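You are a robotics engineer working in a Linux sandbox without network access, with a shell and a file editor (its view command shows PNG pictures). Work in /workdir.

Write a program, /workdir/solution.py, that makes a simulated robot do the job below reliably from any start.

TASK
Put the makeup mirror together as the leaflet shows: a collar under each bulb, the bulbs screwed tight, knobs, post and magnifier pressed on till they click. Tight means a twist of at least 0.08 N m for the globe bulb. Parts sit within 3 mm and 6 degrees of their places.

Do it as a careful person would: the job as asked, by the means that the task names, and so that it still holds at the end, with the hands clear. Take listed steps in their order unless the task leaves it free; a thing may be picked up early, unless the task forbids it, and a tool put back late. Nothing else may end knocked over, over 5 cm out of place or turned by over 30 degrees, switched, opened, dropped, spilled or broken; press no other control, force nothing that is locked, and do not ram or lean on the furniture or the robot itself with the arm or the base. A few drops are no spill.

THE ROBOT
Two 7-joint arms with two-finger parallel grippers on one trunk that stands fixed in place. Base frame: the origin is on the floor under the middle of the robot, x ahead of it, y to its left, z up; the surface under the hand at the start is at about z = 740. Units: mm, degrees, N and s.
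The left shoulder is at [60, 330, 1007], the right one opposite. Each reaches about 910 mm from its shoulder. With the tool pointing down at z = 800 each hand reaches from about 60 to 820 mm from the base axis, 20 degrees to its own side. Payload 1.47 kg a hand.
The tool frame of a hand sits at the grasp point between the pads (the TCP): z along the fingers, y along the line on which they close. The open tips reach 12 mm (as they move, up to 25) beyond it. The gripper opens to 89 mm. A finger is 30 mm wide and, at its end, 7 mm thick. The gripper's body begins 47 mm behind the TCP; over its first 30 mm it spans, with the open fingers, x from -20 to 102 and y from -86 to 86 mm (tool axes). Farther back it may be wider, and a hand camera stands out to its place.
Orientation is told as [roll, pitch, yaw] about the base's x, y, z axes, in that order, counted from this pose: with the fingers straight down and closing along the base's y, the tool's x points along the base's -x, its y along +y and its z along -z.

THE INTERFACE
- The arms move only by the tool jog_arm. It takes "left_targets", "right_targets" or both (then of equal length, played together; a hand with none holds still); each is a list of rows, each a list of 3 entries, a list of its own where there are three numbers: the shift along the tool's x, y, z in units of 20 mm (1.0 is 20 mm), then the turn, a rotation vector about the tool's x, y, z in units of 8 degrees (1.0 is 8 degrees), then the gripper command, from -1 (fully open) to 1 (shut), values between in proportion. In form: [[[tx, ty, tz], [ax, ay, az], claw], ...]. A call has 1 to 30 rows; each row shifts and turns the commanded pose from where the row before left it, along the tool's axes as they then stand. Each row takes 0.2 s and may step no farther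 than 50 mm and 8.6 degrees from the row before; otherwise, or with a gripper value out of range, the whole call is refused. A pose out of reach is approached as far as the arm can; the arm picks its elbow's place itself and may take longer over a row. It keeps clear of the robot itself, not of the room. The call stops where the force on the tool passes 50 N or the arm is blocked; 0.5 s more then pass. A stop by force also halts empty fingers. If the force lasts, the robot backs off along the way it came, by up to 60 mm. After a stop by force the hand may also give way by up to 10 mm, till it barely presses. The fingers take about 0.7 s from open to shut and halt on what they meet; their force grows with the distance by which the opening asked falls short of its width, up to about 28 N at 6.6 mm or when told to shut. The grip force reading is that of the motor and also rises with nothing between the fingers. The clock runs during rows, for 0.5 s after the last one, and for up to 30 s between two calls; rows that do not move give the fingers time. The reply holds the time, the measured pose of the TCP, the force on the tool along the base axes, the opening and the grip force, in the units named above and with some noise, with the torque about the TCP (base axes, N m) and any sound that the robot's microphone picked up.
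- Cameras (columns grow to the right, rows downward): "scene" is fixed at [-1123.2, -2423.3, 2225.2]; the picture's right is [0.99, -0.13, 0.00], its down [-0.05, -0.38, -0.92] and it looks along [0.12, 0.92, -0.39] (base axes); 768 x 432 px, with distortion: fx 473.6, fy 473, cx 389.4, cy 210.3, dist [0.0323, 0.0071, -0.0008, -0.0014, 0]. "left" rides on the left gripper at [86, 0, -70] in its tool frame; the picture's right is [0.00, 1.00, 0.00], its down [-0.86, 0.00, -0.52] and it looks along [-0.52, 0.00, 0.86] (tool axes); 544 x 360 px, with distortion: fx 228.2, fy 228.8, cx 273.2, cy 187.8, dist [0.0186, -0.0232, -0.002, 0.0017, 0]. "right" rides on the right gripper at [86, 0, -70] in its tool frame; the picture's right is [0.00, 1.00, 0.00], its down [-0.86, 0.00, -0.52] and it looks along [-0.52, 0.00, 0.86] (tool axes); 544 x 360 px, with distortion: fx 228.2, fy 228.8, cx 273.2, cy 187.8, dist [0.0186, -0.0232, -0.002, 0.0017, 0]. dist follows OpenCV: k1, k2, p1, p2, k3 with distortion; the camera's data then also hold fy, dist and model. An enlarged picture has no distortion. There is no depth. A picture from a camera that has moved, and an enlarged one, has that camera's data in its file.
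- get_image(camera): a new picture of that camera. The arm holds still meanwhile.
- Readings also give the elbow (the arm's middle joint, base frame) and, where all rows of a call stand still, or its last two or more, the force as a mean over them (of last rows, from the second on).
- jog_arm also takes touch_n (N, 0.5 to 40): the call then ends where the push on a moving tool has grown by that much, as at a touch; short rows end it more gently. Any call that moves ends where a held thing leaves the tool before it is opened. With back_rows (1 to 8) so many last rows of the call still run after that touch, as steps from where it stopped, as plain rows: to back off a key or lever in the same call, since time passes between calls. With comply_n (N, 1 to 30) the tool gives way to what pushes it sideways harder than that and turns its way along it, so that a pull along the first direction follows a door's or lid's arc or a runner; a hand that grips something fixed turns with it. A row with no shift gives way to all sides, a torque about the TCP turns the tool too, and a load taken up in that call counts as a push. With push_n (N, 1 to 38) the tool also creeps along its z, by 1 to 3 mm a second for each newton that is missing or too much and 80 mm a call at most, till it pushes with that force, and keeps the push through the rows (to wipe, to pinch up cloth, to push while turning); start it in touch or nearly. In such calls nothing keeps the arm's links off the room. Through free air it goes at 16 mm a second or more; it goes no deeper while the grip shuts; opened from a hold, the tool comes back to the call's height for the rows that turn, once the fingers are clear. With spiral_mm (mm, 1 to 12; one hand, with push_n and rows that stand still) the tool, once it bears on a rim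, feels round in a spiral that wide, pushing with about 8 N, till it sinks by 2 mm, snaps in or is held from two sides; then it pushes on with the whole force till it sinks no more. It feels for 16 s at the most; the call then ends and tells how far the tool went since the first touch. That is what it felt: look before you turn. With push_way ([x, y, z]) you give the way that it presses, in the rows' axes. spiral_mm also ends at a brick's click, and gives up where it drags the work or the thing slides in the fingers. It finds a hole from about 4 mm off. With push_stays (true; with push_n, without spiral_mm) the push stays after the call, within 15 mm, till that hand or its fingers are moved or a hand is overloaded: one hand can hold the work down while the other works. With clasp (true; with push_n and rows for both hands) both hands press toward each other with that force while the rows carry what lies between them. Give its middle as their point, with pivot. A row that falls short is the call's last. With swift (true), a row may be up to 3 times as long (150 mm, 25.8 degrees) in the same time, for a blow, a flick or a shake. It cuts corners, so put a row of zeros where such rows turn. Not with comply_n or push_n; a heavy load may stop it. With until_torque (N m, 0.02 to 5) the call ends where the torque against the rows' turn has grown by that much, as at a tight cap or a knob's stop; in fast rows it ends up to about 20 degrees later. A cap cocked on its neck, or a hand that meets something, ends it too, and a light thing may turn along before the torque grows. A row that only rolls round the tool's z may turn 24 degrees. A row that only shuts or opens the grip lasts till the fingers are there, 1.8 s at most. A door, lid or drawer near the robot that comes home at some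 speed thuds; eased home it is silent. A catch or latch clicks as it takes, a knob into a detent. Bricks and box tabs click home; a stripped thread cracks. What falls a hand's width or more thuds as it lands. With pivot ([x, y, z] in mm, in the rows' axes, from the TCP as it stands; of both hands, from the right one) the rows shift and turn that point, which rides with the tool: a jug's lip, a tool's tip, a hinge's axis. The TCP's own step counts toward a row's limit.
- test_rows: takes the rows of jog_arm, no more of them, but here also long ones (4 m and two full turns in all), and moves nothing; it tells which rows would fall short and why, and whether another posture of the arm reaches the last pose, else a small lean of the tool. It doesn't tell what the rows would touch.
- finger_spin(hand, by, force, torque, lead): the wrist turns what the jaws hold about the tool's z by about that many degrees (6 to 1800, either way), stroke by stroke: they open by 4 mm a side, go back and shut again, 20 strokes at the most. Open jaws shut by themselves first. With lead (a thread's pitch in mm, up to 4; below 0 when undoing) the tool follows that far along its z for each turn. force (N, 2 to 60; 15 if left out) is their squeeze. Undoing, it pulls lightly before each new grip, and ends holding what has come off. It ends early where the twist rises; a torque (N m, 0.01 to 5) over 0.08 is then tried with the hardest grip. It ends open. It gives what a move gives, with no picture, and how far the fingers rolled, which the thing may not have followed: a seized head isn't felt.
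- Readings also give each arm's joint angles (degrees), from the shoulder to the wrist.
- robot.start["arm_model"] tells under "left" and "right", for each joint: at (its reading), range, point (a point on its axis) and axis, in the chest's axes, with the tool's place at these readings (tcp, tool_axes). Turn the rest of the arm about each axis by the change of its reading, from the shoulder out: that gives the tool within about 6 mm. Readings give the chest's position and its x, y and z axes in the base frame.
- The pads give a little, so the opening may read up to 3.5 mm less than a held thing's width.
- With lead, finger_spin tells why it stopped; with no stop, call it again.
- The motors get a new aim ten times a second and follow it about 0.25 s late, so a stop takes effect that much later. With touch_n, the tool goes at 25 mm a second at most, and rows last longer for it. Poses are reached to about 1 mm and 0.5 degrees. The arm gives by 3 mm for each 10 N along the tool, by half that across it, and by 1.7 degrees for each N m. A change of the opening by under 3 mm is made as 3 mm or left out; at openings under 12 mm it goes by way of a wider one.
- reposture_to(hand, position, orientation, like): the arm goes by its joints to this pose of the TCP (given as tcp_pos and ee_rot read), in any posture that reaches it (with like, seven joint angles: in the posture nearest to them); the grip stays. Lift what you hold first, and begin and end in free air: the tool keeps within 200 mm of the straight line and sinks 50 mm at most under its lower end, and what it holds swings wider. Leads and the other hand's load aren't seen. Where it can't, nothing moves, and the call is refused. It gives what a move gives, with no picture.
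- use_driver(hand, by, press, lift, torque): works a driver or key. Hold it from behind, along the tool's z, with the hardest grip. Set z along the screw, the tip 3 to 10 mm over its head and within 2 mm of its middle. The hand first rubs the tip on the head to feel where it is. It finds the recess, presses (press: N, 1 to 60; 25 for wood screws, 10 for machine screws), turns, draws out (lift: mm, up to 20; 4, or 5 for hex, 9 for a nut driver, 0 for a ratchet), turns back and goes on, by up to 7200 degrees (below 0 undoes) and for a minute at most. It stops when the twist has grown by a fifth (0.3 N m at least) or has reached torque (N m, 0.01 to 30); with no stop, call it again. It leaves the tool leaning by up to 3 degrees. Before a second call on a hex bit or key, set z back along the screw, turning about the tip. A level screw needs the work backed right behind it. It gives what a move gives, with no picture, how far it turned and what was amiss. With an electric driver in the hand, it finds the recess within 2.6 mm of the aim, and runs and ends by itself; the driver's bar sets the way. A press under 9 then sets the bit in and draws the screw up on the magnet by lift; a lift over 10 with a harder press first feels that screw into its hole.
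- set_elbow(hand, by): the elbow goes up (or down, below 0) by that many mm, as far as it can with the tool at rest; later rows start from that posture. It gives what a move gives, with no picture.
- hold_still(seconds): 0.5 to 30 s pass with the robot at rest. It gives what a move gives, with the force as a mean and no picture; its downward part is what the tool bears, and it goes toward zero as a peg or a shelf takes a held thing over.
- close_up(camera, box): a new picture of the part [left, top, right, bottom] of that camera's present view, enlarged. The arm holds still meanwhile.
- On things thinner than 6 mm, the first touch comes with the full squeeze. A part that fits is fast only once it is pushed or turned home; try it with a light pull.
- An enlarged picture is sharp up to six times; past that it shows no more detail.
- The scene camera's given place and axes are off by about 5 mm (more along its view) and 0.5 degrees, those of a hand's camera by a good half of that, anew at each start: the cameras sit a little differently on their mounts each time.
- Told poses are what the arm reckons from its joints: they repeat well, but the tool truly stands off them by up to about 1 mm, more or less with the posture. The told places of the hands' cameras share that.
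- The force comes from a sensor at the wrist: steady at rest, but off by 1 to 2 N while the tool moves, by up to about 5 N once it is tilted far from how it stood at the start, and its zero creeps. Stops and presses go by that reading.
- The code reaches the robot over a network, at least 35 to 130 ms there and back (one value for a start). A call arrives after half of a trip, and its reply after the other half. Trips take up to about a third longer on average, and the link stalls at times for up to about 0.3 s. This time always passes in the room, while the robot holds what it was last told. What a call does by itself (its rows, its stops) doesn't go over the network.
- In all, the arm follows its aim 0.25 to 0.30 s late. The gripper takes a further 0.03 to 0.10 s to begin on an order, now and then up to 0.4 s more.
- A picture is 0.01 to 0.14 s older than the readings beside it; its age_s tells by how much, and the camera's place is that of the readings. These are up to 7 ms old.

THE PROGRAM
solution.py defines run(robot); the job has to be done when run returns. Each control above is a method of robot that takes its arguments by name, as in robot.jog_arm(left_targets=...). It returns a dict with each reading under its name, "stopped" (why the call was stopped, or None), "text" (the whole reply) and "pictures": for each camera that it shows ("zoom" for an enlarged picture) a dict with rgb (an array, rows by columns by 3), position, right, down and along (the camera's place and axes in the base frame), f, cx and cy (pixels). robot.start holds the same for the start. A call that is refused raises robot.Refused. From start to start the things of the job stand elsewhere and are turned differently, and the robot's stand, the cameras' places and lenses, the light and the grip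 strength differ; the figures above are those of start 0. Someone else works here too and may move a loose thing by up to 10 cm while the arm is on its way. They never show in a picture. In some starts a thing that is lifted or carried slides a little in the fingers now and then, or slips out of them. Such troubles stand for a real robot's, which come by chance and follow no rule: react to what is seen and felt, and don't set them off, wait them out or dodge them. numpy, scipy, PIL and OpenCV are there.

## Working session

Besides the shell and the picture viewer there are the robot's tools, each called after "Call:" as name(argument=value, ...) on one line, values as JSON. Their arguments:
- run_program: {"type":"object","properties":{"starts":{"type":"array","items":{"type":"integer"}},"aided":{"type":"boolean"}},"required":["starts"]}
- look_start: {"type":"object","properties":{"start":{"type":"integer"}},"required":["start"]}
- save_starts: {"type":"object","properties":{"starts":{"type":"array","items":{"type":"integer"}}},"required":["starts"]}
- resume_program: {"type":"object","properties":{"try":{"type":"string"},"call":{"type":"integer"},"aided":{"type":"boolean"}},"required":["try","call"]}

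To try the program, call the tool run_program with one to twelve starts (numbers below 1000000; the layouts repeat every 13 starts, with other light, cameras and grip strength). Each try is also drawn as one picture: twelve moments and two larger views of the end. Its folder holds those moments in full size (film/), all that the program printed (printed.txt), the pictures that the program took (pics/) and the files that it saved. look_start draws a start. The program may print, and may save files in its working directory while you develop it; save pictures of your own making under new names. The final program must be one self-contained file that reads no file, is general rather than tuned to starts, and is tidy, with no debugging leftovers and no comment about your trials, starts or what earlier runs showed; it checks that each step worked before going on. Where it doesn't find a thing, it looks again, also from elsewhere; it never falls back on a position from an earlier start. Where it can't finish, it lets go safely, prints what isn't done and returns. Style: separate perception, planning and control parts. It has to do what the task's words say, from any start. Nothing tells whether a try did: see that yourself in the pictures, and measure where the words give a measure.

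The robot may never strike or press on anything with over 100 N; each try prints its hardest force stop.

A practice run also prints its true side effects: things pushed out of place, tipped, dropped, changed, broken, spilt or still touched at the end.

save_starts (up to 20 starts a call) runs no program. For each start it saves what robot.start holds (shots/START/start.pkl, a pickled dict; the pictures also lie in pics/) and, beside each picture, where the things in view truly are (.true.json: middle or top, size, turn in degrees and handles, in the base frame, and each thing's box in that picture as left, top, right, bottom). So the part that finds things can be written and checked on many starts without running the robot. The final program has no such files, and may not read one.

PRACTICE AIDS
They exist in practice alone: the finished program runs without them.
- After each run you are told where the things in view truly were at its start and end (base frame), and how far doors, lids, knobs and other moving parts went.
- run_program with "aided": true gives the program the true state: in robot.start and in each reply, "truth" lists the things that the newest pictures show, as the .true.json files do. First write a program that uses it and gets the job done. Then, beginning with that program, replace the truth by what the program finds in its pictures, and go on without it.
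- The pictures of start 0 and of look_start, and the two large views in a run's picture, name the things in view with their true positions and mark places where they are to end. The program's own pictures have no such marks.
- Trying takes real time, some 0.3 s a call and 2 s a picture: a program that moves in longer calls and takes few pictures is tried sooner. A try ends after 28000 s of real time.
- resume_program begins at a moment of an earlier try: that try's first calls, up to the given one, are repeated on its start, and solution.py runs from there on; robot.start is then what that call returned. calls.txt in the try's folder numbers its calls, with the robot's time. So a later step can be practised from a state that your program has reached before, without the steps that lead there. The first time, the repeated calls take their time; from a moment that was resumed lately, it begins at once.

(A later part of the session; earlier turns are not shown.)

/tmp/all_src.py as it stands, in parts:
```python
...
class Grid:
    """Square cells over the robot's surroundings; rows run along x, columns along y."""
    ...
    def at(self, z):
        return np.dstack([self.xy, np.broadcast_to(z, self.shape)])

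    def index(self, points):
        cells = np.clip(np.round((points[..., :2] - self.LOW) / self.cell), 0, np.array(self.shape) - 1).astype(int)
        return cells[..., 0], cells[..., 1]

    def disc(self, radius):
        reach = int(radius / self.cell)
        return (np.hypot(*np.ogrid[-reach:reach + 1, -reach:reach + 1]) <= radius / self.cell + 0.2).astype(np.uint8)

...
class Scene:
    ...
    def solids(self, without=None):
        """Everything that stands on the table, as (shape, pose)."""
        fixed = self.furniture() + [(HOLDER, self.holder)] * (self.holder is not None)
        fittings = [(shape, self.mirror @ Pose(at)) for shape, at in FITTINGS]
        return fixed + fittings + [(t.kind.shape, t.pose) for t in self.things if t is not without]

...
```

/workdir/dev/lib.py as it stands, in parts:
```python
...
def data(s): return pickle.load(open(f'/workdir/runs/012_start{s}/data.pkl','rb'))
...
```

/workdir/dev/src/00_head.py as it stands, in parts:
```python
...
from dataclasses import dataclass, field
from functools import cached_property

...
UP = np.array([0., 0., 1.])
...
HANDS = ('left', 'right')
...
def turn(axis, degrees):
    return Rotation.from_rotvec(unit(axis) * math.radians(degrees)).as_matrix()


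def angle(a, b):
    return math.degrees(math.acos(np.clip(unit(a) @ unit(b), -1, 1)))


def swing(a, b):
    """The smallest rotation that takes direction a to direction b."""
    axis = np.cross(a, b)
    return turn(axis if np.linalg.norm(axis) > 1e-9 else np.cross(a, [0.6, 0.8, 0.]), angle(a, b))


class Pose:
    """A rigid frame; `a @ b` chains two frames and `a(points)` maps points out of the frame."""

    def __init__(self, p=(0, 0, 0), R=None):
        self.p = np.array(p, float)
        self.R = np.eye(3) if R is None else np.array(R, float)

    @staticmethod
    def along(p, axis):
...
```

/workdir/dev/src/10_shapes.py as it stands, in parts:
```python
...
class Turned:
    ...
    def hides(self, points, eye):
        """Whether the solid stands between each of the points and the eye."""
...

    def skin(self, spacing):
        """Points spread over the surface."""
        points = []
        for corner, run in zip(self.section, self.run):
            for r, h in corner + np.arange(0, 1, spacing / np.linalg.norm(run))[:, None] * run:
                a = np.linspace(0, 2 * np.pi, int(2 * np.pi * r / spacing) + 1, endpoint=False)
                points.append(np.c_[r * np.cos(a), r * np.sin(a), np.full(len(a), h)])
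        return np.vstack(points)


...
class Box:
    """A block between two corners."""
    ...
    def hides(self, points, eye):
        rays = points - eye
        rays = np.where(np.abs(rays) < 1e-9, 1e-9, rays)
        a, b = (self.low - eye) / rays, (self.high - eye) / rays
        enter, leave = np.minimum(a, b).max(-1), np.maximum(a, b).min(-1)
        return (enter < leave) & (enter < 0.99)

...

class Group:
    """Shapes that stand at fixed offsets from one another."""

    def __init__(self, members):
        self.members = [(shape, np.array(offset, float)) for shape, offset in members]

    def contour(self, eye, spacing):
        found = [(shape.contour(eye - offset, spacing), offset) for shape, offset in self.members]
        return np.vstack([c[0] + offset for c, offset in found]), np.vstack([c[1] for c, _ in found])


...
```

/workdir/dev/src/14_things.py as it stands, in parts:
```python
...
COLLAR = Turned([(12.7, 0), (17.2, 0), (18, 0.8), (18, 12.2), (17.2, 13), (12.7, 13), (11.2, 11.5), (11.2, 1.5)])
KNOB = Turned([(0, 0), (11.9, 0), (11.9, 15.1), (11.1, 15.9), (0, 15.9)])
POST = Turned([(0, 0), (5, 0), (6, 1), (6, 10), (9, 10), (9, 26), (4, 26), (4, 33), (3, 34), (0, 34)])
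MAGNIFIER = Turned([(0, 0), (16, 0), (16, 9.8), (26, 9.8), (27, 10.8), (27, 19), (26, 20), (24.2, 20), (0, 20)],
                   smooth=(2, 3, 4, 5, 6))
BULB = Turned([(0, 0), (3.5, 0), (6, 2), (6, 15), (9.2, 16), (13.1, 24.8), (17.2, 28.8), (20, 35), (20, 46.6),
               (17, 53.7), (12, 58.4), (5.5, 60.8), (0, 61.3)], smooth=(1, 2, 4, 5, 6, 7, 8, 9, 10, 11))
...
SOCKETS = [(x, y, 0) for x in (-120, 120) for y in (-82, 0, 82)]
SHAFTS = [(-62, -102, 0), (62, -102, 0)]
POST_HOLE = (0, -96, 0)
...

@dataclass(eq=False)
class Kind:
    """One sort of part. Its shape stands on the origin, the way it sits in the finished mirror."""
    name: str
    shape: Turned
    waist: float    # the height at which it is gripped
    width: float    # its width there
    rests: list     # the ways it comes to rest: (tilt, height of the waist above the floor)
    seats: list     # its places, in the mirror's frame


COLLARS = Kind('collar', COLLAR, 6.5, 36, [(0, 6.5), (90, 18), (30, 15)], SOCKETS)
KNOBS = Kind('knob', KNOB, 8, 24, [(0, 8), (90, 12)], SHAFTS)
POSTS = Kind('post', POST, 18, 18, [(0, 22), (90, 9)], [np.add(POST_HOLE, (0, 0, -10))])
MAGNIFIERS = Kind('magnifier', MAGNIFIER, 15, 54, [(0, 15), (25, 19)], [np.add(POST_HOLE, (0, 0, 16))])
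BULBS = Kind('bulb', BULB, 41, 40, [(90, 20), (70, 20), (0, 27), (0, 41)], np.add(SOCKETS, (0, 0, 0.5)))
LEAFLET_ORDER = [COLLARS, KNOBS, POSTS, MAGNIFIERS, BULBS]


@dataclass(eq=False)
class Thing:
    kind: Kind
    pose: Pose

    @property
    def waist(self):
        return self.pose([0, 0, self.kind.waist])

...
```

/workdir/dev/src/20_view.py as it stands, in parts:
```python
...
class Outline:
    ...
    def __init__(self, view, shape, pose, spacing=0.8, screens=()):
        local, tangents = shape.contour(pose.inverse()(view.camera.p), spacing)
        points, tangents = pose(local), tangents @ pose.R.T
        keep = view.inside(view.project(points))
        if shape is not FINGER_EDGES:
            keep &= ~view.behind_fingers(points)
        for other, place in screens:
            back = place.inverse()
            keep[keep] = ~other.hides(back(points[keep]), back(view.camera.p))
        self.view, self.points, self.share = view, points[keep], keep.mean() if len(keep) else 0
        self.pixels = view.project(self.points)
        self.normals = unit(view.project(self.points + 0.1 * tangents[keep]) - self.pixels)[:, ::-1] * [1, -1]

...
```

View /tmp/z.png

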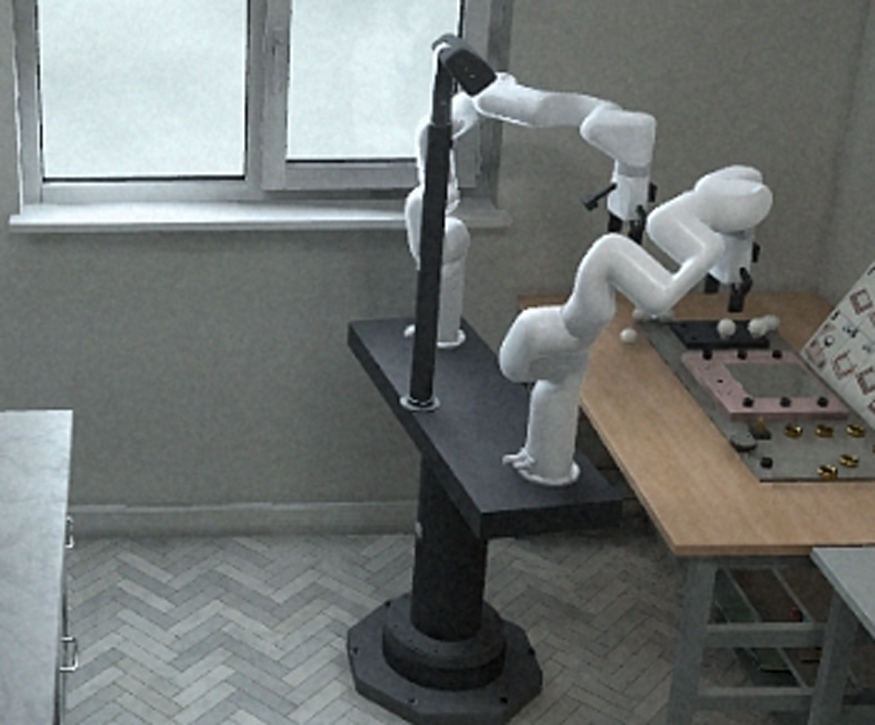

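```bash
cd /workdir; python3 - <<'E'
s=open('dev/src/00_head.py').read()
a=s.index("class Pose:")
s=s[:a]+'''def about(axis, radians):
    """Rotation matrices about the base axis with this index, one for each angle."""
    i, j = (axis + 1) % 3, (axis + 2) % 3
    R = np.zeros(np.shape(radians) + (3, 3))
    R[..., axis, axis] = 1
    R[..., i, i] = R[..., j, j] = np.cos(radians)
    R[..., j, i] = np.sin(radians)
    R[..., i, j] = -R[..., j, i]
    return R


def rotate(R, v):
    return (R @ np.asarray(v, float)[..., None])[..., 0]


def back(R):
    return np.swapaxes(R, -1, -2)


class Pose:
    """A rigid frame, or an array of them; `a @ b` chains frames and `a(points)` maps points out of a frame."""

    def __init__(self, p=(0, 0, 0), R=None):
        self.p = np.array(p, float)
        self.R = np.eye(3) if R is None else np.array(R, float)

    @staticmethod
    def along(p, axis):
        return Pose(p, swing(UP, axis))

    @staticmethod
    def stack(poses):
        return Pose([pose.p for pose in poses], [pose.R for pose in poses])

    @staticmethod
    def spins(degrees):
        return Pose(np.zeros((len(degrees), 3)), about(2, np.radians(degrees)))

    @property
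    def axis(self):
        return self.R[..., 2]

    def __getitem__(self, index):
        return Pose(self.p[index], self.R[index])

    def __call__(self, points):
        return np.asarray(points, float) @ back(self.R) + (self.p if self.p.ndim == 1 else self.p[..., None, :])

    def __matmul__(self, other):
        return Pose(rotate(self.R, other.p) + self.p, self.R @ other.R)

    def inverse(self):
        return Pose(-rotate(back(self.R), self.p), back(self.R))

    def shifted(self, by):
        return Pose(self.p + by, self.R)

    def turned(self, R, centre):
        return Pose(centre + R @ (self.p - centre), R @ self.R)

    def gap(self, other):
        """The distance and the angle to another frame."""
        cosine = ((self.R * other.R).sum((-1, -2)) - 1) / 2
        return np.linalg.norm(self.p - other.p, axis=-1), np.degrees(np.arccos(np.clip(cosine, -1, 1)))


'''
open('dev/src/00_head.py','w').write(s)

s=open('dev/src/10_shapes.py').read()
a=s.index("    def skin(self, spacing):\n        ticks"); b=s.index("class Group:")
s=s[:a]+'''    def skin(self, spacing, faces=1):
        """Points spread over the surface, or with faces=2 along the edges."""
        ticks = [np.linspace(a, b, math.ceil((b - a) / spacing) + 1) for a, b in zip(self.low, self.high)]
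        points = np.stack(np.meshgrid(*ticks), -1).reshape(-1, 3)
        return points[((points == self.low) | (points == self.high)).sum(1) >= faces]


'''+s[b:]
open('dev/src/10_shapes.py','w').write(s)

s=open('dev/src/20_view.py').read()
s=s.replace('''            back = place.inverse()
            keep[keep] = ~other.hides(back(points[keep]), back(view.camera.p))''','''            into = place.inverse()
            keep[keep] = ~other.hides(into(points[keep]), into(view.camera.p))''')
open('dev/src/20_view.py','w').write(s)
E
cat > dev/src/12_hand.py <<'E'
OPEN = 89.
HAND_BODY = [Box([-22, -52, -80], [26, 52, -46]), Box([-38, -52, -155], [38, 52, -80]),
             Box([-56, -19, -122], [-30, 19, -78]), Box([-40, -40, -215], [40, 40, -155]),
             Box([38, -12, -132], [95, 12, -92]), Box([78, -15, -96], [108, 15, -64])]


def tip_depth(opening):
    """How far the finger tips reach beyond the tool point."""
    return np.interp(opening, [0, 8, 27, 36, 44, 53, 67, 89], [24.4, 25.3, 25.1, 24.6, 23.7, 22.5, 19.7, 12.5])


def finger_boxes(opening):
    """Boxes (tool axes) that cover the tips, the fingers and their links, in pairs."""
    half, tip = opening / 2, tip_depth(opening)
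    right = [([-16.5, half - 0.5, tip - 43], [16.5, half + 8, tip + 0.5]),
             ([-16.5, half, tip - 60], [16.5, half + 14, tip - 8]),
             ([-19, half - 4, tip - 100], [19, half + 30, tip - 38])]
    return [Box(*np.array(corners) * [1, side, 1]) for corners in right for side in (1, -1)]


@lru_cache(maxsize=None)
def hand_points(opening):
    """Points that outline the hand: the corners of the tips, the fingers, and the rest."""
    boxes = finger_boxes(opening)
    knuckles = Box([-19, -opening / 2 - 50, -85], [19, opening / 2 + 50, tip_depth(opening) - 62])
    corners = np.vstack([box.skin(100) for box in boxes[:2]])
    fingers = np.vstack([box.skin(4.5, faces=2) for box in boxes[:4]])
    rest = np.vstack([box.skin(17) for box in boxes[4:] + [knuckles] + HAND_BODY])
    return corners, fingers[fingers[:, 2] > tip_depth(opening) - 42], rest


E
cat > dev/src/30_kinematics.py <<'E'
# ------------------------------------------------------------------ planning

class Kinematics:
    """Closed-form kinematics of one arm; its joints turn about z, y, z, y, z, y, z in turn."""
    LAST_JOINT = np.radians(np.arange(-168, 169, 8.))

    def __init__(self, model, chest):
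        R, shift, points, axes = np.eye(3), np.zeros(3), [], []
        for point, axis, reading in zip(np.array(model['point']), np.array(model['axis']), model['at']):
            points.append(R @ point + shift)
            axes.append(R @ axis)
            undo = turn(axis, -reading)
            shift, R = shift + R @ (point - undo @ point), R @ undo
        flat = np.array([1., 0., 1.])
        self.shoulder = points[1] + chest
        self.upper, self.fore = (points[3] - points[1]) * flat, (points[5] - points[3]) * flat
        self.hand = (R @ model['tcp'] + shift - points[5]) * flat
        self.flange = np.round(R @ np.array(model['tool_axes']).T)
        self.sign = np.round(np.sum(axes, 1))
        self.low, self.high = np.array(model['range'], float).T

    def forward(self, joints):
        """The tool's pose, the elbow and the wrist."""
        a = np.moveaxis(np.radians(joints * self.sign), -1, 0)
        upper = about(2, a[0]) @ about(1, a[1]) @ about(2, a[2])
        fore = upper @ about(1, a[3])
        hand = fore @ about(2, a[4]) @ about(1, a[5])
        elbow = self.shoulder + upper @ self.upper
        wrist = elbow + fore @ self.fore
        return Pose(wrist + hand @ self.hand, hand @ about(2, a[6]) @ self.flange), elbow, wrist

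    def postures(self, tools):
        """Postures for an array of tool poses, indexed (pose, choice): joints (NaN if none), elbows and wrists."""
        hand = (tools.R @ self.flange.T)[:, None] @ about(2, -self.LAST_JOINT)
        wrist = tools.p[:, None] - hand @ self.hand
        span = wrist - self.shoulder
        upper, fore = np.linalg.norm(self.upper), np.linalg.norm(self.fore)
        straight = math.atan2(*self.upper[::2]) - math.atan2(*self.fore[::2])
        joints, elbows = [], []
        with np.errstate(invalid='ignore'):
            a4 = straight + np.arccos(((span * span).sum(-1) - upper ** 2 - fore ** 2) / (2 * upper * fore))
            in_fore, in_hand = about(1, -a4) @ self.upper + self.fore, rotate(back(hand), span)
            bend = np.arccos(in_fore[..., 2] / np.hypot(in_hand[..., 0], in_hand[..., 2]))
            for side in (1, -1):
                a6 = side * bend - np.arctan2(in_hand[..., 0], in_hand[..., 2])
                R = hand @ about(1, -a6)
                d = rotate(back(R), span) * np.sign(in_fore[..., :1])
                a5 = np.arctan2(-d[..., 1], d[..., 0])
                R = R @ about(2, -a5) @ about(1, -a4)
                s = np.where(R[..., 2, 0] > 0, -1, 1)
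                a1, a3 = np.arctan2(s * R[..., 1, 2], s * R[..., 0, 2]), np.arctan2(s * R[..., 2, 1], -s * R[..., 2, 0])
                a2, a7 = s * np.arccos(np.clip(R[..., 2, 2], -1, 1)), np.broadcast_to(self.LAST_JOINT, a1.shape)
                joints.append(np.stack([a1, a2, a3, a4, a5, a6, a7], -1))
                elbows.append(self.shoulder + R @ self.upper)
        joints = (np.degrees(np.concatenate(joints, 1)) * self.sign + 180) % 360 - 180
        return joints, np.concatenate(elbows, 1), np.concatenate([wrist, wrist], 1)

    def strain(self, joints):
        """How awkward postures are: near a limit, twisted or stretched. Infinite where they can't be used."""
        room = np.minimum(joints - self.low, self.high - joints)
        cost = (np.maximum(0, 22 - room) ** 2).sum(-1) / 150 + (np.maximum(0, 62 - joints[..., 3]) / 12) ** 2
        cost += ((joints[..., [0, 2, 4]] / [140, 60, 80]) ** 2).sum(-1)
        return np.where((room.min(-1) > 5) & (joints[..., 3] > 38), cost, np.inf)


E
cat > dev/src/32_space.py <<'E'
class Space:
    """The heights of all that stands round the robot, widened by several margins."""
    GRID = Grid(1.)
    MARGINS = {6: 0., 3: 0.5, 1: 1.6, 0: 5.}     # what it costs if the fingers keep no more than this to the side
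    BODY, LINK = 9, 70

    def __init__(self, scene, shoulders, without=None):
        self.heights = cv2.resize(scene.room(), self.GRID.shape[::-1], interpolation=cv2.INTER_NEAREST)
        for shoulder in shoulders:
            self.add(Box([-65, -65, 0], [65, 65, 40]), Pose(shoulder))
        for shape, pose in scene.solids(without):
            self.add(shape, pose)
        self.widened = {m: cv2.dilate(self.heights, self.GRID.disc(m)) for m in (*self.MARGINS, self.BODY)}
        self.widened[self.LINK] = cv2.dilate(self.heights, np.ones((2 * self.LINK - 15,) * 2, np.uint8))

    def add(self, shape, pose):
        if isinstance(shape, Box):
            top = pose(shape.skin(1e4))
            corners = cv2.convexHull(np.stack(self.GRID.index(top)[::-1], -1).astype(np.int32))
            covered = cv2.fillConvexPoly(np.zeros_like(self.heights), corners, float(pose.p[2] + shape.high[2]))
            np.maximum(self.heights, covered, out=self.heights)
        else:
            skin = pose(shape.skin(0.7))
            np.maximum.at(self.heights, self.GRID.index(skin), skin[:, 2])

    def clearance(self, points, margin):
        """How far each set of points stays above whatever lies within the margin of them."""
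        return (points[..., 2] - self.widened[margin][self.GRID.index(points)]).min(-1)

    def hand_cost(self, tools, opening):
        """The risk of having the hand at each of these poses; infinite where it would touch something."""
        corners, fingers, rest = hand_points(round(opening))
        cost = np.full(len(tools.p), np.inf)
        fit = np.flatnonzero(self.clearance(tools(corners), 0) > 0.8)
        fit = fit[self.clearance(tools[fit](rest), self.BODY) > 5]
        points = tools[fit](fingers)
        for margin, risk in reversed(self.MARGINS.items()):
            clear = self.clearance(points, margin) > 0.8
            fit, points = fit[clear], points[clear]
            cost[fit] = risk
        return cost

    def links_cost(self, elbows, wrists):
        """The risk of having the elbow, forearm and wrist there."""
        points = np.nan_to_num(np.stack([elbows, (elbows + wrists) / 2, wrists], -2))
        clearance = self.clearance(points, self.LINK) - self.LINK
        return np.where(clearance > 0, np.maximum(0, 1 - clearance / 40), np.inf)


E
python3 - <<'E'
s=open('/workdir/dev/src/00_head.py').read()
s=s.replace("import cached_property","import cached_property, lru_cache")
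open('/workdir/dev/src/00_head.py','w').write(s)
s=open('/workdir/dev/src/14_things.py').read()
a=s.index("@dataclass(eq=False)\nclass Kind"); b=s.index("@dataclass(eq=False)\nclass Thing")
s=s[:a]+'''@dataclass(eq=False)
class Kind:
    """One sort of part. Its shape stands on the origin, the way it sits in the finished mirror."""
    name: str
    shape: Turned
    waist: float    # the height at which it is gripped
    width: float    # its width there
    depths: list    # how far beyond the waist the finger tips may reach, the firmest grip first
    rests: list     # how it rests on a flat top: (tilt, height of the waist)
    perches: list   # the same for the other ways in which it may be found
    seats: list     # its places in the mirror's frame
    meets: float    # how far above its place it first meets the mirror
    holds: float    # how far above its place it may be let go


COLLARS = Kind('collar', COLLAR, 6.5, 36, [4.2, 2.5, 1], [(0, 6.5), (90, 18)], [(30, 15)], SOCKETS, 14, 4)
KNOBS = Kind('knob', KNOB, 8, 24, [5.7, 4, 2, 0], [(0, 8), (90, 12)], [(25, 12)], SHAFTS, 10, 4)
POSTS = Kind('post', POST, 18, 18, [5.7, 4, 2, 0], [(0, 18), (90, 9)], [(0, 22)],
             [np.add(POST_HOLE, (0, 0, -10))], 10, 5)
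MAGNIFIERS = Kind('magnifier', MAGNIFIER, 15, 54, [9, 6, 3], [(0, 15)], [(25, 19)],
                  [np.add(POST_HOLE, (0, 0, 16))], 8, 4)
BULBS = Kind('bulb', BULB, 41, 40, [11, 7], [(70, 20), (90, 20)], [(0, 27), (0, 41)],
             np.add(SOCKETS, (0, 0, 0.5)), 13.5, 10)
LEAFLET_ORDER = [COLLARS, KNOBS, POSTS, MAGNIFIERS, BULBS]


'''+s[b:]
open('/workdir/dev/src/14_things.py','w').write(s)
E
python3 - <<'E'
exec(open('/workdir/dev/lib.py').read())
import time
D=data(26); st=D['start']
for h in HANDS:
    K=Kinematics(st['arm_model'][h],np.array(st['chest position']))
    q=np.array(st[h+'_joint angles']); t,e,w=K.forward(q); print(t.p,st[h+'_tcp_pos'],e,st[h+'_elbow'],K.shoulder,K.upper,K.fore,K.hand)
    T=Pose.stack([t]*500); t0=time.time(); J,E_,W=K.postures(T); c=K.strain(J); print(time.time()-t0,J.shape,np.isfinite(c[0]).sum(),J[0,c[0].argmin()],q)
    ok=np.isfinite(c[0]); t2,e2,w2=K.forward(J[0][ok]); print(np.abs(t2.p-t.p).max(),np.abs(e2-E_[0][ok]).max(),np.abs(w2-W[0][ok]).max())
print([len(p) for p in hand_points(40)])
E
```

```text
[ 384.32   75.1  1094.24] [384.2, 75.2, 1094.0] [  53.26  342.35 1304.2 ] [52.9, 341.9, 1303.9] [  60.   330.  1006.9] [ 52.47   0.   292.97] [-77.6   -0.   342.55] [-75.92   0.   246.89]
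0.04631948471069336 (500, 86, 7) 13 [  25.84  -12.91   10.74  109.39    2.34   83.24 -144.  ] [  43.6  -12.7   -4.7  109.4   -1.1   83.2 -140.9]
4.547473508864641e-13 2.2737367544323206e-13 2.8421709430404007e-13
[ 450.06 -244.93 1069.87] [450.1, -245.1, 1069.9] [  99.75 -481.08 1260.31] [100.0, -481.0, 1260.1] [  60.  -330.  1006.9] [ 52.52   0.   293.03] [-77.47   0.   342.44] [-76.1   -0.   246.83]
0.03899431228637695 (500, 86, 7) 20 [  45.31  -17.93  -27.98  115.95   -8.39   80.07 -160.  ] [  88.5  -36.3  -56.3  114.3  -29.5   88.1 -140.8]
4.547473508864641e-13 2.2737367544323206e-13 3.410605131648481e-13
[16, 216, 768]
```

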